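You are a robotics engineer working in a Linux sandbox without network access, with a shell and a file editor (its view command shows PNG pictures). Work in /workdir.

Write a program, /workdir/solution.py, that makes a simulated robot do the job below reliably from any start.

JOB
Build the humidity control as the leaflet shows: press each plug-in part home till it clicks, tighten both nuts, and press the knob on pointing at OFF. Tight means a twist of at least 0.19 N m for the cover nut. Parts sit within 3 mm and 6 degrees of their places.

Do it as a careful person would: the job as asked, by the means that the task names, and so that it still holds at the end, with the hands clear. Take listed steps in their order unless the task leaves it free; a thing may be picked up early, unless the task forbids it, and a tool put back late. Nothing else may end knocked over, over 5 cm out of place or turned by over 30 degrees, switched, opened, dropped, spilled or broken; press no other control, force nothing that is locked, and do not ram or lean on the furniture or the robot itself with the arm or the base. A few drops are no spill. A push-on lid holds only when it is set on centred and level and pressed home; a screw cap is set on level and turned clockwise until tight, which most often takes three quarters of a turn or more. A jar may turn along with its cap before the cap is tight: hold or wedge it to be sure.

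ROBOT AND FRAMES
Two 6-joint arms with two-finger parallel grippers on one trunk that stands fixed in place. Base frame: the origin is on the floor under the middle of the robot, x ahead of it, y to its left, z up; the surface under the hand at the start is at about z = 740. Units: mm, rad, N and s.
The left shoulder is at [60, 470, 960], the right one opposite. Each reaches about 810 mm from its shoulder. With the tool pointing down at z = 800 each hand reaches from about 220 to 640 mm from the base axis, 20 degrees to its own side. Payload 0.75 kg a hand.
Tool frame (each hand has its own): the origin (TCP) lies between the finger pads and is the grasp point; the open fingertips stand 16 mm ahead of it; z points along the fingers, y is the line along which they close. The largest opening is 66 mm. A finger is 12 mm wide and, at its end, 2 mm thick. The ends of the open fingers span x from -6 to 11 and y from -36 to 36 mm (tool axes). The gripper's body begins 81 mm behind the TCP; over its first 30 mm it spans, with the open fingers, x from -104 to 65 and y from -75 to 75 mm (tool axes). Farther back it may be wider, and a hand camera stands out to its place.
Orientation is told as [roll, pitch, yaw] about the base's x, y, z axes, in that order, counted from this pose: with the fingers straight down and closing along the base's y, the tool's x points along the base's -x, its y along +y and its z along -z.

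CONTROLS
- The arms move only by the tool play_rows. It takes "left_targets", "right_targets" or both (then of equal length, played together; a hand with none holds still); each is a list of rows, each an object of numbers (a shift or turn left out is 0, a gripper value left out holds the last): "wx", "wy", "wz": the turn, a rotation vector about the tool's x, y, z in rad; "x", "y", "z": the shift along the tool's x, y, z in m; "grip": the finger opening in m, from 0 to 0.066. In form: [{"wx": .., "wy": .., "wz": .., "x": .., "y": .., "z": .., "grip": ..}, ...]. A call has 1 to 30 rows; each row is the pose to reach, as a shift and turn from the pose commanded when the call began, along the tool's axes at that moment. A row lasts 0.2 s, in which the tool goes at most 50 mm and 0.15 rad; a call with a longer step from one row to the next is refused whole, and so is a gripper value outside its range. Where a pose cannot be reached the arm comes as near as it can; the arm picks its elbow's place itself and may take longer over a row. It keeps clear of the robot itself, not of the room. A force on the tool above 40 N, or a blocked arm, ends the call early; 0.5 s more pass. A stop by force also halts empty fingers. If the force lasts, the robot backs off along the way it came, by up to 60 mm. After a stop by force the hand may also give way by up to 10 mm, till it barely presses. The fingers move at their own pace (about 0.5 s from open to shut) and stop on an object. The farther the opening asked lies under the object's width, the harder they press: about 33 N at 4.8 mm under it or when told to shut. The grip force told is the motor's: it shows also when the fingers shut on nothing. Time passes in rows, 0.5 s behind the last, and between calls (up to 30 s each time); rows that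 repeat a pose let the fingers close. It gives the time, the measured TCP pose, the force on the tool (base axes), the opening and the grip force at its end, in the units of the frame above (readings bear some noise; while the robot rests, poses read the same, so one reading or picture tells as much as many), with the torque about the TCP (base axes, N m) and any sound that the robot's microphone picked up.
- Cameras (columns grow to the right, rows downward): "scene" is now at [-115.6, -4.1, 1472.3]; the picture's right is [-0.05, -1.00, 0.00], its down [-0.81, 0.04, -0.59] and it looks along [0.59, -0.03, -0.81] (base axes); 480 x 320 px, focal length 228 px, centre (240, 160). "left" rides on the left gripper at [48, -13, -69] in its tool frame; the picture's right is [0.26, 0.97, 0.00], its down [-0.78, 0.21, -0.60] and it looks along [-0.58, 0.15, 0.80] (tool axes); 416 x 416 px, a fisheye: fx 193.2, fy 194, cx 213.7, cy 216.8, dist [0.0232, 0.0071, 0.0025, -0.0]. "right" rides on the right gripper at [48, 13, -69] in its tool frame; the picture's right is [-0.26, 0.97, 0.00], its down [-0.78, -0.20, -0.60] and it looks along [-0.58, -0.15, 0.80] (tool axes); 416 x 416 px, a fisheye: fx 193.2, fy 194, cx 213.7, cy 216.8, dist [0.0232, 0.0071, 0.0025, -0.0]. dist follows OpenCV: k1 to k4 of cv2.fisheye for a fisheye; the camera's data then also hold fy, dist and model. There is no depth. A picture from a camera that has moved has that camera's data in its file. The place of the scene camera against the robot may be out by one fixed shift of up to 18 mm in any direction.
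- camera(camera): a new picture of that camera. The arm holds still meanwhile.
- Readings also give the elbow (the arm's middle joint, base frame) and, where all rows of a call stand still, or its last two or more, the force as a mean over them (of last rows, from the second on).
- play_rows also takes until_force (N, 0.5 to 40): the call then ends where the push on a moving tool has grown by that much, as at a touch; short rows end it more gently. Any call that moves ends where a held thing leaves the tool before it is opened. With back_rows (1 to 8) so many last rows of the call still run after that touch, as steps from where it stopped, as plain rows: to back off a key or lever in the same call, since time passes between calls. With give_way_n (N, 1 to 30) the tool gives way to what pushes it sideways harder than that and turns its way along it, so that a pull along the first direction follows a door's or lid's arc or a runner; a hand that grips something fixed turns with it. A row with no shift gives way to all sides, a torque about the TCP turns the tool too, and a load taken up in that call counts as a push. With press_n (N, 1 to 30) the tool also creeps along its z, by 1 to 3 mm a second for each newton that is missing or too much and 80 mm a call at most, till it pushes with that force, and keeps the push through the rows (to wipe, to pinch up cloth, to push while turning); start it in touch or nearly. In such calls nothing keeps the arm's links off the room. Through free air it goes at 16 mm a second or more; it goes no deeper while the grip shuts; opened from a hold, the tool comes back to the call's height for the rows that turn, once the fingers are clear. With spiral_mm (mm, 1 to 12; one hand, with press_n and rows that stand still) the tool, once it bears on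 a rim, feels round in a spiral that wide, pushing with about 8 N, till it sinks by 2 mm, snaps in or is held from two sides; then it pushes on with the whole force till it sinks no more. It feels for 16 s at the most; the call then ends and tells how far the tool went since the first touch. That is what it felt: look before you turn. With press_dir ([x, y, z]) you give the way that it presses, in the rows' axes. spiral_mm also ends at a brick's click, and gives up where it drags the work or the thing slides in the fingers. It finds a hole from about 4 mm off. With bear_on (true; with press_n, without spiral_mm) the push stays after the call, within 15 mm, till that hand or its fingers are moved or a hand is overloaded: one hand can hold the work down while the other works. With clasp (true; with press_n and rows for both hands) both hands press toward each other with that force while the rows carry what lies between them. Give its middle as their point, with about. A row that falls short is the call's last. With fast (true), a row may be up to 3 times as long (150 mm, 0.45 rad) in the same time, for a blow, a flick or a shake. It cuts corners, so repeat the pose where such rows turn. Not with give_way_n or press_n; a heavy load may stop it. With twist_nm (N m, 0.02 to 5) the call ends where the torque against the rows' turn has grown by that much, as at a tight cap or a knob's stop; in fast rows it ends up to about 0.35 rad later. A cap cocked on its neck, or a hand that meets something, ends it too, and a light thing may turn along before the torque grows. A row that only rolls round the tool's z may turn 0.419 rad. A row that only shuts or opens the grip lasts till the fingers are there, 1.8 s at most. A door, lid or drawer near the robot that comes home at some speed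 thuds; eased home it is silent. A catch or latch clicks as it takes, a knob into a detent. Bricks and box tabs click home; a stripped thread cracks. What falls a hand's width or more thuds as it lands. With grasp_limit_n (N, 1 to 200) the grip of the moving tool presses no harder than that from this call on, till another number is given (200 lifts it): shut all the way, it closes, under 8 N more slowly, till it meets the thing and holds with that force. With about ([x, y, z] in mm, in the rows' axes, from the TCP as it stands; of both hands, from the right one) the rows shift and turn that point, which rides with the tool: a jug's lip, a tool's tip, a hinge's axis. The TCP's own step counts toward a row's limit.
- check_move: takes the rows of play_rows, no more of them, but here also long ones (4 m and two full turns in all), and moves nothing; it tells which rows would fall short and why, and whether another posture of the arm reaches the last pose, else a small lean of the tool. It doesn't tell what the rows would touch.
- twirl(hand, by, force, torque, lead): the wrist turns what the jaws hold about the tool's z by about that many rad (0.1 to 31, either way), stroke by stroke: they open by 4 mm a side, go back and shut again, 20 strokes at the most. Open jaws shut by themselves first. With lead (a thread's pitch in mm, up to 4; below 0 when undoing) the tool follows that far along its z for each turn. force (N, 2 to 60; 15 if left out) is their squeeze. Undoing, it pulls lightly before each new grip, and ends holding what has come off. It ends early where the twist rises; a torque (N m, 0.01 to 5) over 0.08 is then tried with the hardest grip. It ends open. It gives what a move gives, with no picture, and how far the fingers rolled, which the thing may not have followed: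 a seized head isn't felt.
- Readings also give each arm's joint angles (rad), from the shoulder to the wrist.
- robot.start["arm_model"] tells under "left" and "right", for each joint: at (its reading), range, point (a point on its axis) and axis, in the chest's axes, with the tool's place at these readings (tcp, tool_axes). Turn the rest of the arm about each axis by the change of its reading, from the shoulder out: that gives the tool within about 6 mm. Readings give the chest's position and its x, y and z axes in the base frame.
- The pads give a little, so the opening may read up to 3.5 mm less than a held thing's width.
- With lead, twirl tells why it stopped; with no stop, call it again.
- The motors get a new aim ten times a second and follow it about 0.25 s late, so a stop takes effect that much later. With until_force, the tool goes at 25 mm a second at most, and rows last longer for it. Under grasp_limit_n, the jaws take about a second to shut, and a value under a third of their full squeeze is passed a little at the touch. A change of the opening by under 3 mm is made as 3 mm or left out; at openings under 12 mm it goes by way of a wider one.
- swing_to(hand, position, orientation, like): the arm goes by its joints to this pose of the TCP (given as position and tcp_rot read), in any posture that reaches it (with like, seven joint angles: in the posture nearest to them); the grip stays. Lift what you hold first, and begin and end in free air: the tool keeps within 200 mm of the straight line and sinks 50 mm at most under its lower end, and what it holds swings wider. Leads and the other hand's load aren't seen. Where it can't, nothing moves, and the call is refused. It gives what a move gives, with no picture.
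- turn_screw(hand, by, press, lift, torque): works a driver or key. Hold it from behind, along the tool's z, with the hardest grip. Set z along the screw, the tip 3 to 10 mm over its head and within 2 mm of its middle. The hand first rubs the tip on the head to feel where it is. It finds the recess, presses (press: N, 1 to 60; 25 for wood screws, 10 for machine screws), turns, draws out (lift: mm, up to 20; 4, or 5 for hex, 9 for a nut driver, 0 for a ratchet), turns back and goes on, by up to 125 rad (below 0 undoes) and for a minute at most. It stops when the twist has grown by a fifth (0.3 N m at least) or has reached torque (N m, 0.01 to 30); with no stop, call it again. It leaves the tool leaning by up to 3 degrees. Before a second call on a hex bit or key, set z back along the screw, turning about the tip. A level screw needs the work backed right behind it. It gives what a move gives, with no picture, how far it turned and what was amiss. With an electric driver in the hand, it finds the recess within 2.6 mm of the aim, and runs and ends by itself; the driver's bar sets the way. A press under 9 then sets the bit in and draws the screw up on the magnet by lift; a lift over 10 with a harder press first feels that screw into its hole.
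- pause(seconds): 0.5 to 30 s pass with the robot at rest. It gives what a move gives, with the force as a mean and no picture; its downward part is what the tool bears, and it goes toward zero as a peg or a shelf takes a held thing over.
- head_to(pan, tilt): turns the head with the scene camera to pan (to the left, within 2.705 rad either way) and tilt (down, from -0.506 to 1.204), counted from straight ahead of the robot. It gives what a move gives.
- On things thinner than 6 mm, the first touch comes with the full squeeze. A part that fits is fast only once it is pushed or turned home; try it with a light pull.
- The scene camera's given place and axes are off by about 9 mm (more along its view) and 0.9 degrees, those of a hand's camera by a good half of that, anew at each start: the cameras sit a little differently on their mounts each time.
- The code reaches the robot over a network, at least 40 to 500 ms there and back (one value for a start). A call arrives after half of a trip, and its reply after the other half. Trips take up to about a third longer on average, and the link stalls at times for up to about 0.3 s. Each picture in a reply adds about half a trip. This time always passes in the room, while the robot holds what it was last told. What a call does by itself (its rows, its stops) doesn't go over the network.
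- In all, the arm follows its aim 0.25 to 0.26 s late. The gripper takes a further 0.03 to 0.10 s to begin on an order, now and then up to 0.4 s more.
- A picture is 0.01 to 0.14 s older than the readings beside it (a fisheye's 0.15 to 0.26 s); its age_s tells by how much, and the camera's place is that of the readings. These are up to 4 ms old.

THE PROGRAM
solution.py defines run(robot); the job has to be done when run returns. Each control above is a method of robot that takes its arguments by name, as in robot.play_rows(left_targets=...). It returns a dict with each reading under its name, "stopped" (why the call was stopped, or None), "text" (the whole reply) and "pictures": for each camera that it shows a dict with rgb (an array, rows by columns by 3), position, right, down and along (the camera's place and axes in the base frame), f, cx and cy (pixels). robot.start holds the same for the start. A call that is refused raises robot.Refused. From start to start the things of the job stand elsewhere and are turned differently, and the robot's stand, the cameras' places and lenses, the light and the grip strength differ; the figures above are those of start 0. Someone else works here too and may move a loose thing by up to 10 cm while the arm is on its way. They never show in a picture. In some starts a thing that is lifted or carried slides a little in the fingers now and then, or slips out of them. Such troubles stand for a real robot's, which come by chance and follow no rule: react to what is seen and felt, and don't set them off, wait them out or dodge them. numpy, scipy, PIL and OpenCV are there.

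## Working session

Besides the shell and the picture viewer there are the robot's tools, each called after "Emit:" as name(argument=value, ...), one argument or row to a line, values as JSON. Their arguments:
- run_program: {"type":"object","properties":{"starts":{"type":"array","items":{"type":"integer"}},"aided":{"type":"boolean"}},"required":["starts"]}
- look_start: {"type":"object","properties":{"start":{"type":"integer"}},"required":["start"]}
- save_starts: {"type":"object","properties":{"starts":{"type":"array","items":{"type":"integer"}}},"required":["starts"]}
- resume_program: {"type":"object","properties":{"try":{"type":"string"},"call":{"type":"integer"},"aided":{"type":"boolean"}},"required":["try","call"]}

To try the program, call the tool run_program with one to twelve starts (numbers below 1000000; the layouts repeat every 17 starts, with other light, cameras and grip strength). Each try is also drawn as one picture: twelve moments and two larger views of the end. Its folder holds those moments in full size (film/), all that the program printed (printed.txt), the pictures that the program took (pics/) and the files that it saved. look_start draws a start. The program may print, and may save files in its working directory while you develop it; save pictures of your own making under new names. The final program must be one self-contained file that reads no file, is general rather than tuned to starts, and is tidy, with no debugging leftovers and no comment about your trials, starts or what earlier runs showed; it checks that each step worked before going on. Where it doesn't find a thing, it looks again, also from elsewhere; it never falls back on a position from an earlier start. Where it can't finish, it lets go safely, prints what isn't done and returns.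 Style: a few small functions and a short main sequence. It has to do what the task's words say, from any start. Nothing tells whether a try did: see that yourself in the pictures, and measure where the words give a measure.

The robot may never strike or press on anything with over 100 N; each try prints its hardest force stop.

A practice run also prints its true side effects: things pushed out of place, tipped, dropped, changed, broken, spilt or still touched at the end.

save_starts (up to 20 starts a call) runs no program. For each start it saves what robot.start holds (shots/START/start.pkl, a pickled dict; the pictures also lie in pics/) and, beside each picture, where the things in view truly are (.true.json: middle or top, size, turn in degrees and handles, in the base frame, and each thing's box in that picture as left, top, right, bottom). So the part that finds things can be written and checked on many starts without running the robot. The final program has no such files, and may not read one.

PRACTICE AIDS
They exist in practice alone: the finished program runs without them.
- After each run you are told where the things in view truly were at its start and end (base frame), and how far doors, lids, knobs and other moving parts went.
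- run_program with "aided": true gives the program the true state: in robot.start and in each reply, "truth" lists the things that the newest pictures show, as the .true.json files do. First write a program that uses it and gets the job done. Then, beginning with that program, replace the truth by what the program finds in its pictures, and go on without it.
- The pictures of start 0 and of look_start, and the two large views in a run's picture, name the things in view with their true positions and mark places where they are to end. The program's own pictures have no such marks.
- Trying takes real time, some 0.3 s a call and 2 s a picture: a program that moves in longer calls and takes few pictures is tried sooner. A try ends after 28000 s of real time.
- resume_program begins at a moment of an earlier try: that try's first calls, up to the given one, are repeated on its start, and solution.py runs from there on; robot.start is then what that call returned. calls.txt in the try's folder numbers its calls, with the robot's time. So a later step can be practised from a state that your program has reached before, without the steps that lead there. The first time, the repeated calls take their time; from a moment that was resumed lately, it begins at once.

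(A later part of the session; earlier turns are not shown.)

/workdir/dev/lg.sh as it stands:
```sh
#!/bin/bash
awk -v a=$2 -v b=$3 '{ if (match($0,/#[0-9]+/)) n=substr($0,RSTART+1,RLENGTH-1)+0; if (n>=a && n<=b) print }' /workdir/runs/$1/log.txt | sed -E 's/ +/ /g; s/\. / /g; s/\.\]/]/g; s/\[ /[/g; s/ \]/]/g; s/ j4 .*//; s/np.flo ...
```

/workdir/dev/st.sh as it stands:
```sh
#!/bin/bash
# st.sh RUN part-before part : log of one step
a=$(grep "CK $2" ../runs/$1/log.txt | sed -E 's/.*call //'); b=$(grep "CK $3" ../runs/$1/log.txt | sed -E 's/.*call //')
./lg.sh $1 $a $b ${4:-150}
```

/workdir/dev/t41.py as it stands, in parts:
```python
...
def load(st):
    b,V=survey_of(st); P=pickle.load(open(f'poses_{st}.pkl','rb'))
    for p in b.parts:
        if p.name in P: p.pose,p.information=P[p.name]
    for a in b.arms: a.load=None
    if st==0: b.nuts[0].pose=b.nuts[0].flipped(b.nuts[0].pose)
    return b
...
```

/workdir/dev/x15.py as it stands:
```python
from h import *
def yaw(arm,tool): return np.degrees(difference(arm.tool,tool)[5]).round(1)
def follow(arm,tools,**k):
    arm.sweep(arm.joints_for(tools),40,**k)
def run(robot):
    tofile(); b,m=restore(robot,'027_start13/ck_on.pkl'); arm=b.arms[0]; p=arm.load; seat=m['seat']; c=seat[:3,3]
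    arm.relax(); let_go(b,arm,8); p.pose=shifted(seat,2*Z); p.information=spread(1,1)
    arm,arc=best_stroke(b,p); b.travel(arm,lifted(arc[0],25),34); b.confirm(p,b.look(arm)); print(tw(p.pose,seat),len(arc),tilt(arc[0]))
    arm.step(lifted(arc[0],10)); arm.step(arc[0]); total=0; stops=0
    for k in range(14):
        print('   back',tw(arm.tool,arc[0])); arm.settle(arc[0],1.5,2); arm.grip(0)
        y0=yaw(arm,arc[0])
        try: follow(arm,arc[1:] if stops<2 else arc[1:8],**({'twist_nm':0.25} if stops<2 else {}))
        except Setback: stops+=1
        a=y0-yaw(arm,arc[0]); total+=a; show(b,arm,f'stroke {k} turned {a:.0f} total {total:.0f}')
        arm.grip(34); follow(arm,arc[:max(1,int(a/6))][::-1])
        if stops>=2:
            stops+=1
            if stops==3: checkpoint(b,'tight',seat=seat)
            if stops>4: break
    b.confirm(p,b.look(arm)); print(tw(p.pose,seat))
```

Emit:
run_program(
  starts=[212,214,219,220,218,215,217,204,207,209,211,213],
)

```text
start 212: the program ran to its end; ended at 1946 s after 1219 calls; force stops 1, the hardest at 42 N; side effects: none; picture: runs/046_start212/film.png
truly, at the start (base frame, mm): circuit board middle [540.0, 195.0, 796.0], turned -90.0 degrees; control cover middle [526.0, -391.0, 783.0], turned 94.0 degrees; plug-in relay middle [413.0, 163.0, 763.0], turned -70.0 degrees; plug-in relay middle [331.0, 53.0, 763.0], turned 56.0 degrees; purple fuse middle [375.0, 85.0, 764.0], turned -90.0 degrees; humidity sensor middle [411.0, 41.0, 759.0], turned 115.0 degrees; green terminal plug middle [321.0, -239.0, 758.0], turned -80.0 degrees; orange terminal plug middle [399.0, -156.0, 758.0], turned -101.0 degrees; blue terminal plug middle [313.0, -330.0, 758.0], turned 33.0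 degrees; grey terminal plug middle [375.0, -200.0, 765.0], turned -90.0 degrees; cover nut middle [415.0, -385.0, 758.0], turned -90.0 degrees; cover nut middle [304.0, -451.0, 752.0], turned 116.0 degrees; control knob middle [398.0, -55.0, 762.0], turned -54.0 degrees; control kit board middle [470.0, -60.0, 750.0], turned -90.0 degrees; control case middle [515.0, -60.0, 787.0], turned -90.0 degrees
truly, at the end (base frame, mm): circuit board middle [514.0, -60.0, 800.0], turned -90.0 degrees; control cover middle [514.0, -59.0, 791.0], turned -90.0 degrees; cover nut middle [514.0, 27.0, 817.0], turned -22.0 degrees; cover nut middle [515.0, -145.0, 817.0], turned 107.0 degrees; control knob middle [514.0, -60.0, 834.0], turned -93.0 degrees

start 214: the program ran to its end; ended at 2165 s after 1144 calls; force stops 0; side effects: none; picture: runs/046_start214/film.png
truly, at the start (base frame, mm): circuit board middle [540.0, 245.0, 796.0], turned -90.0 degrees; control cover middle [529.0, -389.0, 783.0], turned 91.0 degrees; plug-in relay middle [430.0, 358.0, 763.0], turned 36.0 degrees; plug-in relay middle [413.0, 227.0, 763.0], turned 86.0 degrees; purple fuse middle [416.0, 58.0, 756.0], turned -54.0 degrees; red fuse middle [295.0, 255.0, 744.0], turned -45.0 degrees; humidity sensor middle [422.0, 105.0, 759.0], turned 57.0 degrees; green terminal plug middle [325.0, -207.0, 758.0], turned 57.0 degrees; orange terminal plug middle [335.0, -64.0, 758.0], turned -67.0 degrees; blue terminal plug middle [375.0, -270.0, 765.0], turned -90.0 degrees; grey terminal plug middle [375.0, -150.0, 765.0], turned -90.0 degrees; cover nut middle [415.0, -335.0, 758.0], turned -90.0 degrees; cover nut middle [300.0, -399.0, 747.0], turned -43.0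 degrees; control knob middle [387.0, -3.0, 762.0], turned 75.0 degrees; control kit board middle [470.0, -10.0, 750.0], turned -90.0 degrees; control case middle [515.0, -10.0, 787.0], turned -90.0 degrees
truly, at the end (base frame, mm): control cover middle [516.0, -10.0, 791.0], turned -90.0 degrees; cover nut middle [516.0, -96.0, 817.0], turned 135.0 degrees; cover nut middle [516.0, 76.0, 817.0], turned -129.0 degrees; control knob middle [516.0, -10.0, 834.0], turned -91.0 degrees

start 219: the program ran to its end; ended at 2287 s after 1566 calls; force stops 0; side effects: none; picture: runs/046_start219/film.png
truly, at the start (base frame, mm): circuit board middle [590.0, 145.0, 796.0], turned -90.0 degrees; control cover middle [590.0, -365.0, 783.0], turned -90.0 degrees; plug-in relay middle [496.0, 176.0, 763.0], turned 116.0 degrees; plug-in relay middle [496.0, 287.0, 757.0], turned 112.0 degrees; purple fuse middle [548.0, 25.0, 756.0], turned -134.0 degrees; red fuse middle [657.0, -58.0, 756.0], turned 9.0 degrees; humidity sensor middle [473.0, 10.0, 759.0], turned 58.0 degrees; green terminal plug middle [401.0, -334.0, 758.0], turned 111.0 degrees; orange terminal plug middle [381.0, -179.0, 758.0], turned -132.0 degrees; blue terminal plug middle [451.0, -352.0, 758.0], turned -4.0 degrees; grey terminal plug middle [381.0, -256.0, 758.0], turned 19.0 degrees; cover nut middle [465.0, -402.0, 758.0], turned 127.0 degrees; cover nut middle [438.0, -477.0, 758.0], turned 162.0 degrees; control knob middle [425.0, -110.0, 762.0], turned -20.0 degrees; control kit board middle [520.0, -110.0, 750.0], turned -90.0 degrees; control case middle [565.0, -110.0, 787.0], turned -90.0 degrees
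truly, at the end (base frame, mm): circuit board middle [564.0, -110.0, 800.0], turned -90.0 degrees; control cover middle [564.0, -110.0, 791.0], turned -90.0 degrees; plug-in relay middle [600.0, -162.0, 786.0], turned 91.0 degrees; plug-in relay middle [600.0, -115.0, 786.0], turned -89.0 degrees; purple fuse middle [562.0, -50.0, 780.0], turned 92.0 degrees; red fuse middle [562.0, -80.0, 780.0], turned 90.0 degrees; cover nut middle [564.0, -24.0, 817.0], turned 47.0 degrees; control knob middle [564.0, -110.0, 834.0], turned -90.0 degrees

start 220: the program ran to its end; ended at 1844 s after 1149 calls; force stops 1, the hardest at 40 N; side effects: none; picture: runs/046_start220/film.png
truly, at the start (base frame, mm): circuit board middle [540.0, 195.0, 796.0], turned -90.0 degrees; control cover middle [566.0, -323.0, 783.0], turned 86.0 degrees; plug-in relay middle [332.0, 187.0, 763.0], turned 33.0 degrees; plug-in relay middle [381.0, 296.0, 763.0], turned 3.0 degrees; purple fuse middle [428.0, -60.0, 756.0], turned -59.0 degrees; red fuse middle [437.0, 273.0, 756.0], turned 157.0 degrees; humidity sensor middle [403.0, 65.0, 759.0], turned -81.0 degrees; green terminal plug middle [318.0, -285.0, 758.0], turned -13.0 degrees; orange terminal plug middle [326.0, -128.0, 758.0], turned 66.0 degrees; blue terminal plug middle [400.0, -309.0, 758.0], turned -97.0 degrees; grey terminal plug middle [335.0, -241.0, 758.0], turned -91.0 degrees; cover nut middle [439.0, -453.0, 747.0], turned 100.0 degrees; cover nut middle [297.0, -385.0, 749.0], turned 0.0 degrees; control knob middle [375.0, -60.0, 762.0], turned -20.0 degrees; control kit board middle [470.0, -60.0, 750.0], turned -90.0 degrees; control case middle [515.0, -60.0, 787.0],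 turned -90.0 degrees
truly, at the end (base frame, mm): circuit board middle [516.0, -60.0, 800.0], turned -90.0 degrees; control cover middle [516.0, -60.0, 791.0], turned -90.0 degrees; cover nut middle [516.0, 26.0, 817.0], turned -173.0 degrees; control knob middle [516.0, -60.0, 834.0], turned -89.0 degrees

start 218: the program ran to its end; ended at 2113 s after 1191 calls; force stops 1, the hardest at 40 N; side effects: none; picture: runs/046_start218/film.png
truly, at the start (base frame, mm): circuit board middle [540.0, 295.0, 796.0], turned -90.0 degrees; control cover middle [556.0, -290.0, 783.0], turned -64.0 degrees; plug-in relay middle [620.0, 161.0, 763.0], turned -31.0 degrees; plug-in relay middle [320.0, 127.0, 763.0], turned -175.0 degrees; purple fuse middle [455.0, 168.0, 756.0], turned 129.0 degrees; red fuse middle [418.0, 274.0, 756.0], turned 17.0 degrees; humidity sensor middle [417.0, 141.0, 759.0], turned 22.0 degrees; green terminal plug middle [334.0, -132.0, 758.0], turned -124.0 degrees; orange terminal plug middle [346.0, -85.0, 758.0], turned -99.0 degrees; blue terminal plug middle [333.0, -207.0, 758.0], turned 24.0 degrees; grey terminal plug middle [375.0, -100.0, 765.0], turned -90.0 degrees; cover nut middle [414.0, -350.0, 749.0], turned -178.0 degrees; cover nut middle [324.0, -277.0, 758.0], turned 169.0 degrees; control knob middle [381.0, 9.0, 762.0], turned 1.0 degrees; control kit board middle [470.0, 40.0, 750.0], turned -90.0 degrees; control case middle [515.0, 40.0, 787.0], turned -90.0 degrees
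truly, at the end (base frame, mm): control cover middle [515.0, 40.0, 791.0], turned -90.0 degrees; cover nut middle [515.0, -46.0, 817.0], turned -90.0 degrees; cover nut middle [516.0, 126.0, 817.0], turned 57.0 degrees; control knob middle [515.0, 40.0, 834.0], turned -90.0 degrees

start 215: the program ran to its end; ended at 2633 s after 1532 calls; force stops 0; side effects: none; picture: runs/046_start215/film.png
truly, at the start (base frame, mm): circuit board middle [590.0, 245.0, 796.0], turned -90.0 degrees; control cover middle [590.0, -265.0, 783.0], turned -90.0 degrees; plug-in relay middle [461.0, 198.0, 763.0], turned 10.0 degrees; plug-in relay middle [376.0, 146.0, 763.0], turned -90.0 degrees; purple fuse middle [475.0, 138.0, 756.0], turned 67.0 degrees; red fuse middle [494.0, 292.0, 756.0], turned 96.0 degrees; humidity sensor middle [448.0, 40.0, 759.0], turned -128.0 degrees; green terminal plug middle [361.0, -229.0, 758.0], turned 138.0 degrees; orange terminal plug middle [375.0, -100.0, 758.0], turned 46.0 degrees; blue terminal plug middle [338.0, -311.0, 753.0], turned -81.0 degrees; grey terminal plug middle [451.0, -124.0, 758.0], turned -95.0 degrees; cover nut middle [478.0, -346.0, 758.0], turned 116.0 degrees; cover nut middle [420.0, -353.0, 758.0], turned 165.0 degrees; control knob middle [446.0, -3.0, 762.0], turned -24.0 degrees; control kit board middle [520.0, -10.0, 750.0], turned -90.0 degrees; control case middle [565.0, -10.0, 787.0], turned -90.0 degrees
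truly, at the end (base frame, mm): control cover middle [565.0, -9.0, 791.0], turned -90.0 degrees; cover nut middle [566.0, -95.0, 817.0], turned 129.0 degrees; cover nut middle [565.0, 77.0, 817.0], turned 73.0 degrees; control knob middle [565.0, -8.0, 834.0], turned -91.0 degrees

start 217: the program ran to its end; ended at 1810 s after 1027 calls; force stops 0; side effects: none; picture: runs/046_start217/film.png
truly, at the start (base frame, mm): circuit board middle [540.0, 295.0, 796.0], turned -90.0 degrees; control cover middle [547.0, -241.0, 783.0], turned 93.0 degrees; plug-in relay middle [296.0, 361.0, 756.0], turned -180.0 degrees; plug-in relay middle [325.0, 274.0, 763.0], turned 114.0 degrees; purple fuse middle [405.0, 180.0, 756.0], turned -110.0 degrees; red fuse middle [340.0, 121.0, 756.0], turned 169.0 degrees; humidity sensor middle [382.0, 61.0, 759.0], turned -163.0 degrees; green terminal plug middle [300.0, -150.0, 754.0], turned -65.0 degrees; orange terminal plug middle [324.0, -16.0, 758.0], turned -48.0 degrees; blue terminal plug middle [348.0, -242.0, 758.0], turned 19.0 degrees; grey terminal plug middle [312.0, -82.0, 758.0], turned 128.0 degrees; cover nut middle [413.0, -313.0, 758.0], turned 94.0 degrees; cover nut middle [327.0, -310.0, 758.0], turned 58.0 degrees; control knob middle [388.0, 12.0, 762.0], turned -21.0 degrees; control kit board middle [470.0, 40.0, 750.0], turned -90.0 degrees; control case middle [515.0, 40.0, 787.0], turned -90.0 degrees
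truly, at the end (base frame, mm): control cover middle [515.0, 40.0, 791.0], turned -90.0 degrees; cover nut middle [516.0, 126.0, 817.0], turned -4.0 degrees; cover nut middle [515.0, -46.0, 817.0], turned -179.0 degrees; control knob middle [516.0, 40.0, 834.0], turned -91.0 degrees

start 204: the program ran to its end; ended at 2044 s after 1185 calls; force stops 0; side effects: none; picture: runs/046_start204/film.png
truly, at the start (base frame, mm): circuit board middle [540.0, 295.0, 796.0], turned -90.0 degrees; control cover middle [599.0, -290.0, 781.0], turned 6.0 degrees; plug-in relay middle [330.0, 274.0, 763.0], turned 74.0 degrees; plug-in relay middle [403.0, 250.0, 763.0], turned 20.0 degrees; purple fuse middle [375.0, 185.0, 764.0], turned -90.0 degrees; red fuse middle [416.0, 403.0, 756.0], turned 2.0 degrees; humidity sensor middle [392.0, -7.0, 759.0], turned -146.0 degrees; green terminal plug middle [320.0, -180.0, 758.0], turned -120.0 degrees; orange terminal plug middle [340.0, -30.0, 758.0], turned 19.0 degrees; blue terminal plug middle [409.0, -249.0, 758.0], turned -117.0 degrees; grey terminal plug middle [404.0, -98.0, 758.0], turned 60.0 degrees; cover nut middle [424.0, -318.0, 758.0], turned 8.0 degrees; cover nut middle [276.0, -300.0, 746.0], turned 165.0 degrees; control knob middle [358.0, 70.0, 762.0], turned -96.0 degrees; control kit board middle [470.0, 40.0, 750.0], turned -90.0 degrees; control case middle [515.0, 40.0, 787.0], turned -90.0 degrees
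truly, at the end (base frame, mm): control cover middle [516.0, 40.0, 791.0], turned -90.0 degrees; cover nut middle [515.0, -46.0, 817.0], turned 38.0 degrees; cover nut middle [516.0, 126.0, 817.0], turned -67.0 degrees; control knob middle [516.0, 40.0, 834.0], turned -90.0 degrees

start 207: the program ran to its end; ended at 2238 s after 1418 calls; force stops 0; side effects: none; picture: runs/046_start207/film.png
truly, at the start (base frame, mm): circuit board middle [590.0, 245.0, 796.0], turned -90.0 degrees; control cover middle [590.0, -265.0, 783.0], turned -90.0 degrees; plug-in relay middle [452.0, 342.0, 763.0], turned -38.0 degrees; plug-in relay middle [604.0, 119.0, 763.0], turned 63.0 degrees; purple fuse middle [425.0, 135.0, 764.0], turned -90.0 degrees; red fuse middle [371.0, -40.0, 756.0], turned 89.0 degrees; humidity sensor middle [533.0, 120.0, 759.0], turned 131.0 degrees; green terminal plug middle [361.0, -199.0, 758.0], turned -76.0 degrees; orange terminal plug middle [367.0, -92.0, 758.0], turned 134.0 degrees; blue terminal plug middle [363.0, -360.0, 758.0], turned 89.0 degrees; grey terminal plug middle [425.0, -150.0, 765.0], turned -90.0 degrees; cover nut middle [482.0, -342.0, 758.0], turned -69.0 degrees; cover nut middle [436.0, -401.0, 749.0], turned 34.0 degrees; control knob middle [451.0, 23.0, 762.0], turned 171.0 degrees; control kit board middle [520.0, -10.0, 750.0], turned -90.0 degrees; control case middle [565.0, -10.0, 787.0], turned -90.0 degrees
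truly, at the end (base frame, mm): control cover middle [564.0, -9.0, 791.0], turned -90.0 degrees; cover nut middle [564.0, 77.0, 817.0], turned -97.0 degrees; cover nut middle [564.0, -95.0, 817.0], turned 86.0 degrees; control knob middle [564.0, -8.0, 834.0], turned -90.0 degrees

start 209: the program ran to its end; ended at 2269 s after 1502 calls; force stops 1, the hardest at 45 N; side effects: none; picture: runs/046_start209/film.png
truly, at the start (base frame, mm): circuit board middle [590.0, 245.0, 796.0], turned -90.0 degrees; control cover middle [613.0, -366.0, 782.0], turned 160.0 degrees; plug-in relay middle [464.0, 283.0, 763.0], turned 63.0 degrees; plug-in relay middle [329.0, 239.0, 754.0], turned 173.0 degrees; purple fuse middle [410.0, 104.0, 756.0], turned -159.0 degrees; red fuse middle [616.0, 119.0, 756.0], turned 19.0 degrees; humidity sensor middle [467.0, 87.0, 759.0], turned 30.0 degrees; green terminal plug middle [350.0, -171.0, 753.0], turned -169.0 degrees; orange terminal plug middle [425.0, -90.0, 765.0], turned -90.0 degrees; blue terminal plug middle [399.0, -246.0, 758.0], turned 145.0 degrees; grey terminal plug middle [425.0, -150.0, 765.0], turned -90.0 degrees; cover nut middle [465.0, -335.0, 758.0], turned -90.0 degrees; cover nut middle [418.0, -365.0, 758.0], turned 75.0 degrees; control knob middle [443.0, 22.0, 762.0], turned 106.0 degrees; control kit board middle [520.0, -10.0, 750.0], turned -90.0 degrees; control case middle [565.0, -10.0, 787.0], turned -90.0 degrees
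truly, at the end (base frame, mm): control cover middle [565.0, -11.0, 791.0], turned -90.0 degrees; cover nut middle [566.0, -97.0, 817.0], turned 125.0 degrees; cover nut middle [565.0, 75.0, 817.0], turned -49.0 degrees; control knob middle [565.0, -11.0, 834.0], turned -88.0 degrees

start 211: the program ran to its end; ended at 2332 s after 1349 calls; force stops 0; side effects: none; picture: runs/046_start211/film.png
truly, at the start (base frame, mm): circuit board middle [590.0, 295.0, 796.0], turned -90.0 degrees; control cover middle [620.0, -240.0, 783.0], turned 86.0 degrees; plug-in relay middle [371.0, 448.0, 757.0], turned 80.0 degrees; plug-in relay middle [496.0, 368.0, 763.0], turned -71.0 degrees; purple fuse middle [416.0, 157.0, 756.0], turned 99.0 degrees; humidity sensor middle [455.0, 85.0, 759.0], turned 158.0 degrees; green terminal plug middle [372.0, -176.0, 758.0], turned -66.0 degrees; orange terminal plug middle [352.0, -26.0, 754.0], turned 54.0 degrees; blue terminal plug middle [393.0, -231.0, 758.0], turned 107.0 degrees; grey terminal plug middle [374.0, -94.0, 758.0], turned -102.0 degrees; cover nut middle [470.0, -250.0, 758.0], turned 91.0 degrees; cover nut middle [355.0, -358.0, 747.0], turned -90.0 degrees; control knob middle [446.0, 20.0, 762.0], turned -85.0 degrees; control kit board middle [520.0, 40.0, 750.0], turned -90.0 degrees; control case middle [565.0, 40.0, 787.0], turned -90.0 degrees
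truly, at the end (base frame, mm): control cover middle [565.0, 41.0, 791.0], turned -90.0 degrees; cover nut middle [565.0, 127.0, 817.0], turned -38.0 degrees; cover nut middle [565.0, -45.0, 817.0], turned 28.0 degrees; control knob middle [565.0, 41.0, 834.0], turned -91.0 degrees

start 213: the program ran to its end; ended at 2260 s after 1417 calls; force stops 0; side effects: none; picture: runs/046_start213/film.png
truly, at the start (base frame, mm): circuit board middle [540.0, 295.0, 796.0], turned -90.0 degrees; control cover middle [555.0, -228.0, 783.0], turned 2.0 degrees; plug-in relay middle [420.0, 406.0, 763.0], turned 19.0 degrees; plug-in relay middle [428.0, 245.0, 763.0], turned -111.0 degrees; purple fuse middle [426.0, 54.0, 756.0], turned 89.0 degrees; red fuse middle [344.0, 377.0, 756.0], turned 84.0 degrees; humidity sensor middle [356.0, 161.0, 759.0], turned 45.0 degrees; green terminal plug middle [316.0, -157.0, 758.0], turned 73.0 degrees; orange terminal plug middle [343.0, -46.0, 758.0], turned -15.0 degrees; blue terminal plug middle [321.0, -258.0, 758.0], turned -12.0 degrees; grey terminal plug middle [400.0, -109.0, 758.0], turned 177.0 degrees; cover nut middle [311.0, -314.0, 758.0], turned -155.0 degrees; control knob middle [365.0, 17.0, 762.0], turned 101.0 degrees; control kit board middle [470.0, 40.0, 750.0], turned -90.0 degrees; control case middle [515.0, 40.0, 787.0], turned -90.0 degrees
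truly, at the end (base frame, mm): control cover middle [515.0, 40.0, 791.0], turned -90.0 degrees; cover nut middle [515.0, 126.0, 817.0], turned 112.0 degrees; cover nut middle [514.0, -46.0, 817.0], turned 18.0 degrees; control knob middle [514.0, 40.0, 834.0], turned -93.0 degrees
```

```bash
cd /workdir; for s in 212 214 219 220 218 215 217 204 207 209 211 213; do echo "== $s"; grep -E "^(#[0-9]+ VERIFY knob|REFUSED|Trace|Not done|The |[a-z ]+: )" runs/046_start$s/log.txt | grep -v ": done" | cut -c1-150; echo "   snaps: $(grep -c snap runs/046_start$s/log.txt)  pointer min: $(grep pointer runs/046_start$s/log.txt | awk '{print $3}' | sort -n | head -1)"; done; cat runs/046_start212/printed.txt | tail -5
```

```text
== 212
second relay: the second relay is not where it was
grey plug: the grey plug did not go in
grey plug: the grey plug slid in the fingers
right nut: the right nut slid in the fingers
right nut: the right nut is not where it was
right nut: the right nut slid in the fingers
#1218 VERIFY knob [0. 0. 0. 0. 0. 0.]
The humidity control is built.
   snaps: 10  pointer min: 2.58
== 214
first relay: the first relay slid in the fingers
right nut: the right nut did not go in
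#1143 VERIFY knob [0. 0. 0. 0. 0. 0.]
The humidity control is built.
   snaps: 10  pointer min: 2.30
== 219
left nut: the left nut did not get tight
#1565 VERIFY knob [0. 0. 0. 0. 0. 0.]
The humidity control is built.
   snaps: 10  pointer min: 2.20
== 220
grey plug: the right arm fell short
#1148 VERIFY knob [0. 0. 0. 0. 0. 0.]
The humidity control is built.
   snaps: 10  pointer min: 2.39
== 218
grey plug: the grey plug slid in the fingers
grey plug: the grey plug did not go in
grey plug: the grey plug slid in the fingers
left nut: the left nut is not where it was
left nut: the fingers missed the nut
#1190 VERIFY knob [0. 0. 0. 0. 0. 0.]
The humidity control is built.
   snaps: 10  pointer min: 2.63
== 215
sensor: the sensor is not where it was
first relay: the first relay did not go in
first relay: the first relay did not go in
#1531 VERIFY knob [0. 0. 0. 0. 0. 0.]
The humidity control is built.
   snaps: 10  pointer min: 2.48
== 217
green plug: the green plug slid in the fingers
green plug: the green plug is not where it was
orange plug: the left arm fell short
#1026 VERIFY knob [0. 0. 0. 0. 0. 0.]
The humidity control is built.
   snaps: 10  pointer min: 2.57
== 204
second relay: the second relay did not go in
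green plug: the green plug slid in the fingers
left nut: the left nut slid in the fingers
left nut: the left nut slid in the fingers
left nut: the left nut slid in the fingers
#1184 VERIFY knob [0. 0. 0. 0. 0. 0.]
The humidity control is built.
   snaps: 10  pointer min: 3.29
== 207
sensor: the left arm was stopped: stopped in row 4 (left hand): the held thing left the tool; the commanded pose is now the measured one
cover: the right arm was stopped: stopped in row 5 (right hand): the held thing left the tool; the commanded pose is now the measured one
left nut: the left nut slid in the fingers
left nut: the left nut is not where it was
#1417 VERIFY knob [0. 0. 0. 0. 0. 0.]
The humidity control is built.
   snaps: 10  pointer min: 2.25
== 209
red fuse: the red fuse did not go in
knob: the knob slid in the fingers
knob: the knob slid in the fingers
knob: the knob slipped out
#1501 VERIFY knob [0. 0. 0. 0. 0. 0.]
The humidity control is built.
   snaps: 10  pointer min: 2.41
== 211
sensor: the sensor did not go in
#1348 VERIFY knob [0. 0. 0. 0. 0. 0.]
The humidity control is built.
   snaps: 10  pointer min: 2.34
== 213
circuit board: the circuit board does not sit at its place
sensor: the sensor did not go in
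first relay: the first relay slid in the fingers
grey plug: the grey plug slipped out
grey plug: the grey plug slipped out
#1416 VERIFY knob [ 0.4  0.1 -0.  -2.4 -2.5 -4.2]
The knob is on, but it may not point at OFF.
The humidity control is built.
   snaps: 10  pointer min: 2.17
```

```bash
cd /workdir/dev; grep -ho "'heard': '[^']*'" ../runs/046_*/log.txt | sort | uniq -c; ./st.sh 046_start219 cover left_nut 130 | grep -v "grip \[37\]" | sed -n '1,200p' | grep -vE "grip \[0\] 2[23]" | cut -c1-110 | tail -75
```

```text
    120 'heard': 'snap'
      1 'heard': 'thud'
 #1084 settled in 0 [0.6 0 -0.8 -0.1 -0.2 -0.1]
 #1087 stroke from [-0.2 -0.4 -0.6] 4 False
 #1088 settled in 0 [-1.1 -0.4 -0.4 0.3 0 -0.1]
 #1091 stroke from [-2 -0.8 -0.2] 4 False
 #1095 settled in 3 [0.6 -0.8 -1.4 -0.1 0.1 0.4]
 #1098 stroke from [-0.3 -1.2 -1.2] 4 False
 #1101 settled in 2 [-0.2 -0.7 -0.1 -0.3 0.3 0.4]
 #1104 stroke from [-1.1 -1.1 0] 4 False
 #1105 settled in 0 [0 0.6 0.3 0.2 -0.1 0]
 #1108 stroke from [-0.9 0.2 0.4] 4 False
 #1109 settled in 0 [-0.6 -0.5 0.1 0.1 0.3 -0.1]
 #1112 stroke from [-1.5 -0.9 0.3] 4 False
 #1114 settled in 1 [-0.4 -0.2 -0.1 -0.1 0.2 0.3]
 #1117 stroke from [-1.3 -0.6 0] 4 False
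 #1121 settled in 3 [0.2 -2.6 -1.8 -0.1 0.2 -0.6]
 #1124 stroke from [-0.6 -3 -1.6] 4 False
 #1125 settled in 0 [0.3 0.4 -0.9 -0.1 0.1 -0]
 #1128 stroke from [-0.6 -0 -0.8] 4 False
 #1132 settled in 3 [1.1 -1.9 -0 -0.4 0.2 0.1]
 #1135 stroke from [0.3 -2.3 0.1] 4 False
 #1139 settled in 3 [0.8 -1.2 -1.1 -0.2 0.5 -0.2]
 #1142 stroke from [-0.1 -1.6 -1] 4 False
 #1143 settled in 0 [0.4 -0.7 -1.5 -0.1 0.2 0.1]
 #1146 stroke from [-0.5 -1.1 -1.4] 4 False
 #1147 settled in 0 [0.6 0.8 1.3 -0 -0.3 -0.1]
 #1150 stroke from [-0.2 0.4 1.5] 4 False
 #1151 settled in 0 [-0.3 -0.2 -0.2 0 -0 -0.2]
 #1154 stroke from [-1.2 -0.6 -0] 4 False
 #1155 settled in 0 [-0.3 -0.3 0.5 0 0.1 0.2]
 #1158 stroke from [-1.2 -0.8 0.6] 4 False
 #1159 settled in 0 [0.6 0.9 0.4 0.1 0 -0.2]
 #1162 stroke from [-0.3 0.5 0.5] 4 False
 #1163 settled in 0 [-0.8 -0.4 0.8 -0.1 0.2 0.2]
 #1166 stroke from [-1.7 -0.8 1] 4 False
 #1167 settled in 0 [-0.5 -0.2 -1.2 0 -0 0.1]
 #1170 stroke from [-1.4 -0.6 -1] 4 False
 #1171 settled in 0 [-0.4 -0.1 -0.4 -0 0.1 -0.1]
 #1174 stroke from [-1.3 -0.5 -0.3] 4 False
 #1175 settled in 0 [-0.4 0.1 0.8 -0.1 -0.2 0]
 #1178 stroke from [-1.3 -0.3 1] 4 False
 #1181 settled in 2 [-1.1 -0.2 -0 -0.2 0.4 0.2]
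 #1184 stroke from [-2 -0.6 0.1] 4 False
 #1185 settled in 0 [-0.1 0.3 0.6 -0 0 0.1]
 #1188 stroke from [-1 -0.1 0.8] 4 False
 #1192 settled in 3 [1.5 -1.7 0.5 0.1 0.3 0]
 #1195 stroke from [0.6 -2.1 0.6] 4 False
 #1198 settled in 2 [-0.6 0.1 -1.9 -0 0.2 0.1]
 #1201 stroke from [-1.5 -0.3 -1.8] 4 False
 #1203 settled in 1 [0.2 0.9 -0.2 -0.2 -0.2 0.4]
 #1206 stroke from [-0.7 0.5 -0.1] 4 False
 #1207 settled in 0 [0.3 -1.1 0.6 -0 -0.1 -0.1]
 #1210 stroke from [-0.6 -1.5 0.7] 4 False
 #1211 settled in 0 [-0.3 1.4 -0.6 0.4 0.4 0.2]
 #1214 stroke from [-1.1 1 -0.5] 4 False
 #1217 settled in 2 [0.6 0.6 -0.5 -0.1 0 0.2]
 #1220 stroke from [-0.3 0.2 -0.4] 4 False
 #1221 settled in 0 [-0.1 0.5 0.4 -0 -0 0.4]
 #1224 stroke from [-1 0.1 0.5] 4 False
 #1225 settled in 0 [-0.1 0.1 0.7 -0.2 -0.1 -0.3]
 #1228 stroke from [-1 -0.3 0.9] 4 False
 #1229 settled in 0 [0.3 -0.8 -1 0.2 0.1 -0.2]
 #1232 stroke from [-0.6 -1.2 -0.9] 4 False
 #1235 settled in 2 [0.4 -0.3 -2.1 -0.1 0.1 0.2]
 #1238 stroke from [-0.5 -0.7 -2] 4 False
 #1239 settled in 0 [0.2 -1.2 -0.2 -0.2 -0.2 0]
 #1242 stroke from [-0.7 -1.6 -0.1] 4 False
 #1246 settled in 3 [1.1 -0.9 -0.8 -0.2 -0.4 0.1]
 #1249 stroke from [0.2 -1.3 -0.7] 4 False
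 #1250 settled in 0 [-0.8 -0.3 0.6 -0 0 -0.1]
 #1253 stroke from [-1.7 -0.7 0.7] 4 False
 #1254 settled in 0 [0.9 -0.1 -0.3 0.2 -0.1 0]
 #1257 stroke from [-0 -0.5 -0.2] 4 False
 #1258 settled in 0 [-0.9 -0.6 0.3 -0.1 -0.1 0.1]
 #1261 stroke from [-1.7 -1 0.4] 4 False
 #1263 settled in 1 [0.2 -0.6 -1.8 -0.5 0 0.6]
```

```bash
cd /workdir/dev; for s in 212 214 219 220 218 215 217 204 207 209 211 213; do echo -n "$s: "; awk '/stroke from/{n++; last=$0; t=($NF=="True")?"T":"f"; s=s (tq?"Q":t); tq=0} /torque grew/{tq=1} /nut: done/{printf "%s | ", s; s=""}' ../runs/046_start$s/log.txt; echo; done
```

```text
212: ffffffffffffffffffffffffQQ | ffffffffQfQT | 
214: ffffffffffffffffQQ | fffffffffffffQQ | 
219: ffffffffffffffffffffffffffffffffffffffffffffffffffffffffffffffffffQfQfQfQfQfQT | ffffffffffffffQQ | 
220: ffffffffffffffffQfQfQQ | ffffffffQQ | 
218: ffffffffQQQ | ffffffffffffffffQT | 
215: ffffffffffffffffffffffffQQ | ffffffffffffffffffQQ | 
217: ffffffffQQ | ffffffffffffffffQQ | 
204: ffffffffQQ | ffffffffffffffffQfQfQQ | 
207: ffffffffffffffffffffffffQfQQ | ffffffffffffffffffffffffQT | 
209: ffffffffffffffffffffffffQQ | ffffffffffffffffQQ | 
211: ffffffffffffffffQQ | ffffffffffffffffffffffffQfQfQQ | 
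213: ffffffffQQ | ffffffffffffffffQQ | 
```

```bash
cd /workdir/dev; python - <<'EOF'
import json
t=json.load(open('/workdir/shots/0/pics/000_scene.true.json'))
print(t.keys()); print([x for x in t['things'] if 'nut' in x['name']][0])
EOF
grep -l "twist_nm\|twirl" x*.py; grep -l "stroke" ../runs/0[23]*/log.txt | head -20; ./st.sh 046_start219 cover left_nut 130 | tail -62 | head -0; grep -n -B3 -A14 "torque grew" ../runs/046_start219/log.txt | sed -n 1,50p | cut -c1-140
```

```text
dict_keys(['time_s', 'things'])
{'name': 'cover nut', 'centre': [424.0, -318.0, 758.0], 'size': [25.0, 25.0, 13.0], 'yaw': 8.0, 'tilt': 0, 'foot_top_z': [752.0, 765.0], 'box': [307, 145, 314, 152]}
x14.py
x15.py
x16.py
../runs/027_start13/log.txt
../runs/028_start13/log.txt
../runs/029_start13/log.txt
../runs/030_start13/log.txt
../runs/031_start13/log.txt
../runs/032_start13/log.txt
../runs/033_start13/log.txt
../runs/034_start25/log.txt
../runs/038_start102/log.txt
../runs/038_start103/log.txt
../runs/038_start104/log.txt
../runs/038_start105/log.txt
../runs/038_start107/log.txt
../runs/038_start108/log.txt
../runs/038_start109/log.txt
../runs/038_start111/log.txt
../runs/038_start113/log.txt
../runs/038_start12/log.txt
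../runs/038_start14/log.txt
775- #1319 stroke from [-0.   1.3  0.2] 4 False
776- #1322 settled in 2 [ 0.1  0.3  0.5  0.  -0.2  0.1]
777- #1323 grip [0] 22.2 moved [ 0.9 -0.4 -0.2]
778:   #1324 row 3 (right hand): the torque grew by the amount asked {} None
779- #1325 grip [37] 37.4 moved [-0.2 -0.1 -0.3]
780- #1326 stroke from [0.1 0.2 0.7] 4 True
781- #1331 settled in 4 [ 0.2 -0.5 -1.3  0.  -0.5  0. ]
782- #1332 grip [0] 23.0 moved [1.  0.  1.4]
783- #1334 grip [37] 37.4 moved [-3.1 -1.2 -4.1]
784- #1334 stroke from [ 0.1 -0.6 -1.2] 8 False
785- #1335 settled in 0 [ 1.2 -0.4  0.1 -0.2 -0.2 -0.1]
786- #1336 grip [0] 23.0 moved [-0.   1.1  0.6]
787:   #1337 row 3 (right hand): the torque grew by the amount asked {} None
788- #1338 grip [37] 37.1 moved [0.  0.1 0. ]
789- #1339 stroke from [ 1.1 -0.5  0.3] 4 True
790- #1343 settled in 3 [-1.5 -1.4 -3.3 -0.3  0.6  0.3]
791- #1344 grip [0] 23.0 moved [ 1.1 -1.   0.5]
792- #1346 grip [37] 36.7 moved [-2.   1.5 -0.9]
793- #1346 stroke from [-1.6 -1.5 -3.1] 8 False
794- #1350 settled in 3 [ 0.6 -0.1 -1.9 -0.1 -0.4 -0. ]
795- #1351 grip [0] 23.0 moved [0.1 0.3 0.2]
796:   #1352 row 3 (right hand): the torque grew by the amount asked {} None
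797- #1353 grip [37] 37.4 moved [-0.7 -0.1 -1.7]
798- #1354 stroke from [ 0.6 -0.2 -1.8] 4 True
799- #1355 settled in 0 [ 0.3 -0.1 -0.6  0.   0.2 -0. ]
800- #1356 grip [0] 22.6 moved [0.8 0.2 1.1]
801- #1358 grip [37] 36.7 moved [-3.3  1.4 -2.4]
802- #1358 stroke from [ 0.3 -0.2 -0.5] 8 False
803- #1359 settled in 0 [-0.3  0.8  1.1 -0.  -0.2  0.1]
804- #1360 grip [0] 22.6 moved [1.3 0.2 0.5]
805:   #1361 row 3 (right hand): the torque grew by the amount asked {} None
806- #1362 grip [37] 37.4 moved [-0.1  0.6  1.8]
807- #1363 stroke from [-0.3  0.7  1.2] 4 True
808- #1365 settled in 1 [ 0.6 -0.3  0.6 -0.4  0.4  0.4]
809- #1366 grip [0] 22.2 moved [-0.1 -0.7 -0.1]
810- #1368 grip [37] 36.7 moved [-1.3 -1.8 -3.5]
811- #1368 stroke from [ 0.5 -0.4  0.7] 8 False
812- #1370 settled in 1 [-0.   0.6  1.4  0.2  0.1  0.2]
813- #1371 grip [0] 22.6 moved [ 1.2 -0.1 -0.3]
814:   #1372 row 3 (right hand): the torque grew by the amount asked {} None
815- #1373 grip [37] 37.4 moved [0.4 1.4 2.4]
816- #1374 stroke from [-0.   0.6  1.6] 4 True
817- #1378 settled in 3 [ 1.  -1.8 -3.6 -0.5  0.2 -0.1]
818- #1379 grip [0] 22.2 moved [-0.2  1.   0.8]
819- #1381 grip [37] 36.7 moved [-2.7  2.5 -0.4]
820- #1381 stroke from [ 0.9 -1.9 -3.4] 8 False
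821- #1383 settled in 1 [-0.6  1.  -0.  -0.2 -0.3  0.6]
822- #1384 grip [0] 22.2 moved [ 1.5 -1.3 -0. ]
823:   #1385 row 3 (right hand): the torque grew by the amount asked {} None
824- #1386 grip [37] 37.4 moved [-0.2  1.2  2. ]
```

```bash
cd /workdir/dev; cat x16.py | head -50; tail -40 ../runs/033_start13/log.txt | cut -c1-170; echo; tail -30 ../runs/029_start13/log.txt | cut -c1-170
```

```text
from h import *
from x15 import yaw,follow
def run(robot):
    tofile(); b,m=restore(robot,'027_start13/ck_on.pkl'); b.robot.n=722; arm=b.arms[0]; p=arm.load; seat=m['seat']; c=seat[:3,3]
    arm.load=None; p.pose=shifted(seat,-.5*Z); p.information=spread(1,1); arm.read(robot.start); arm.resume(); b.look(arm)
    arm,arc=best_stroke(b,p); total=0
    for k in range(4):
        arm.settle(arc[0],1.5,3); arm.grip(0); y0=yaw(arm,arc[0]); stop=False
        try: follow(arm,arc[1:],twist_nm=0.25)
        except Setback: stop=True
        a=y0-yaw(arm,arc[0]); total+=a; show(b,arm,f'stroke {k} turned {a:.0f} total {total:.0f}')
        arm.grip(34); follow(arm,arc[:max(1,int(a/6))][::-1])
        if stop: break
    checkpoint(b,'tight',seat=seat)
    arm.settle(arc[0],1.5,3); arm.grip(0)
    for i in range(1,14):
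        follow(arm,arc[i:i+1]); show(b,arm,f'{i} {yaw(arm,arc[0])}')
    arm.grip(34)
 #758 grip [0] 23.1 moved [0.1 1.7 0.3]
 #760 grip [37] 37.2 moved [-1.1  1.5 -0. ]
stroke from [-0.41  0.38  3.92] 8 False turned -126 #760 t1269 tcp[ 42.9 -83.3  81.8] e[ 0 11  7  6 -1  1] F[-0. -1.  1.] M[0.08 0.   0.02] op37.2
 #761 settled in 0 [ 0.1 -0.  -0.6 -0.  -0.1 -0.2]
 #762 grip [0] 23.2 moved [-0.3  0.5  0.5]
 #764 grip [37] 37.2 moved [-2.6  2.9  0.1]
stroke from [-0.37  1.13  2.98] 8 False turned -126 #764 t1276 tcp[ 41.7 -82.3  81.5] e[ 1  9 12  7 -3 -2] F[2. 2. 1.] M[-0.02  0.09 -0.03] op37.2
 #765 settled in 0 [ 0.1 -0.2 -0.4  0.   0.1 -0.1]
 #766 grip [0] 23.2 moved [ 0.3  1.  -0.7]
   #767 row 7 (right hand): the torque grew by the amount asked {} None
 #768 grip [37] 37.4 moved [-0.1  0.2 -0.2]
stroke from [-0.33  0.98  3.16] 8 True turned -104 #769 t1283 tcp[ 43.1 -84.7  80. ] e[ 1 20  7  1  3  1] F[4. 4. 1.] M[-0.12  0.13 -0.03] op37.2
 #770 settled in 0 [ 0.7 -1.4 -0.1  0.2 -0.4 -0. ]
 #771 grip [0] 23.7 moved [0.  1.  1.3]
   #772 row 7 (right hand): the torque grew by the amount asked {} None
 #773 grip [37] 37.2 moved [-0.9  0.6  0.5]
stroke from [ 0.23 -0.26  3.41] 8 True turned -17 #774 t1290 tcp[ 45.  -86.7  81.6] e[ 0 21  7 -7  3  2] F[ 0. -1. -1.] M[0.   0.12 0.06] op37.2
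 #775 grip [40.2] 40.3 moved [-0.1  0.2  0.1]
CK right call 778
#778 PLAN knob left [-82. -28.  10.] tilts 20.0 20.0 pinch [ 0. -0. 11.] [-1.  -0.3 -0. ] cam up 0.3 o 40 True
 #783 confirm knob 0.84 True [ 0.5 -0.4 -0.1 -0.2  0.2  0.8]
 #791 settled in 5 [-0.7  1.3 -1.9  0.5  0.3  0.2]
 #792 grip [0] 30.1 moved [ 0.   0.4 -0.2]
 #795 hold [0.3  0.75] True [ 4.7  0.1  0.8 -0.2 -2.   0.2] drift [-0.6 -0.2 -0.2  0.   0.  -0.1]
#795 PLAN knob left held tilts 19.0 22.0 pinch [-1.  6.  8.] [-1.  -0.3 -0. ] cam up 0.4 o 39 True
 #800 hold [0.8  0.79] True [ 0.2 -0.1 -0.2  0.2  0.4 -0.4] drift [ 0.1 -0.4  1.8 -0.  -0.2  0.2]
 #803 settled in 3 [ 2.8 -1.2  5.  -0.9 -0.1  2. ]
 #804 hold [0.84 0.82] True [-0.1  0.1 -0.1 -0.4 -0.3 -0.3] drift [-1.6  0.4 -3.6  0.2  0.  -0.2]
 #807 settled in 3 [-2.4  0.3  0.6  0.2  1.   1.6]
 #810 settled in 3 [ 0.9 -0.7 -0.2 -0.4  0.6  1.8]
 #814 push 4 [1. 0. 6.] went [ 0.7 -0.4 -0.2 -0.3 -0.   0.2] at [49.4 -0.8 80.1] j4 [0.01 0.01]
   #815 row 3 (left hand): it sank and bears again, or is held from two sides {'the left went': [-5.1, 1.1, -11.6]} [1.38, -0.27, 8.46]
 #816 seek (4,) {} went [ -5.4   1.4 -11.5  -0.8  -0.4  -0.3] load at [44.   0.3 68.8]
 #817 push 16 [ 1. -1. 15.] went [-0.2  0.2 -1.1  0.1  0.  -0.1] at [43.8  0.5 67.7] j4 [-0.01  0.01]
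 #818 push 27 [ 5. -4. 25.] went [-0.2 -0.  -0.4  0.   0.   0.1] at [43.7  0.5 67.3] j4 [-0.02  0.02]
   #819  {'heard': 'snap'} [1.58, -2.44, 30.44]
 #819 push 36 [ 2. -2. 30.] went [-0.5  2.  -4.7  0.6  0.3 -0. ] at [43.1  2.7 62.5] j4 [-0.02  0.03]
 #821 grip [35.8] 36.0 moved [ 0.5  1.  -0.1]
CK knob call 824
0.7898762560979012 [-0.56  0.25  0.36  0.65 -1.26 -3.18] [-0.56  0.25  0.36  0.65 -1.26 -3.18]

[ 1.11  0.99  2.78  0.66 -0.64 -0.35] 26 14.998671105290887
   back [ 0.23  0.34 -1.51  0.13  0.1  -0.18]
stroke 0 turned 150 total 150 #650 t1065 tcp[43.9 85.7 82.3] e[  5  12  27  -6 -17   7] F[-7.  3. -0.] M[-0.01 -0.14  0.05] op23.8
REFUSED play_rows row 1 steps farther than a row can; nothing moved
```

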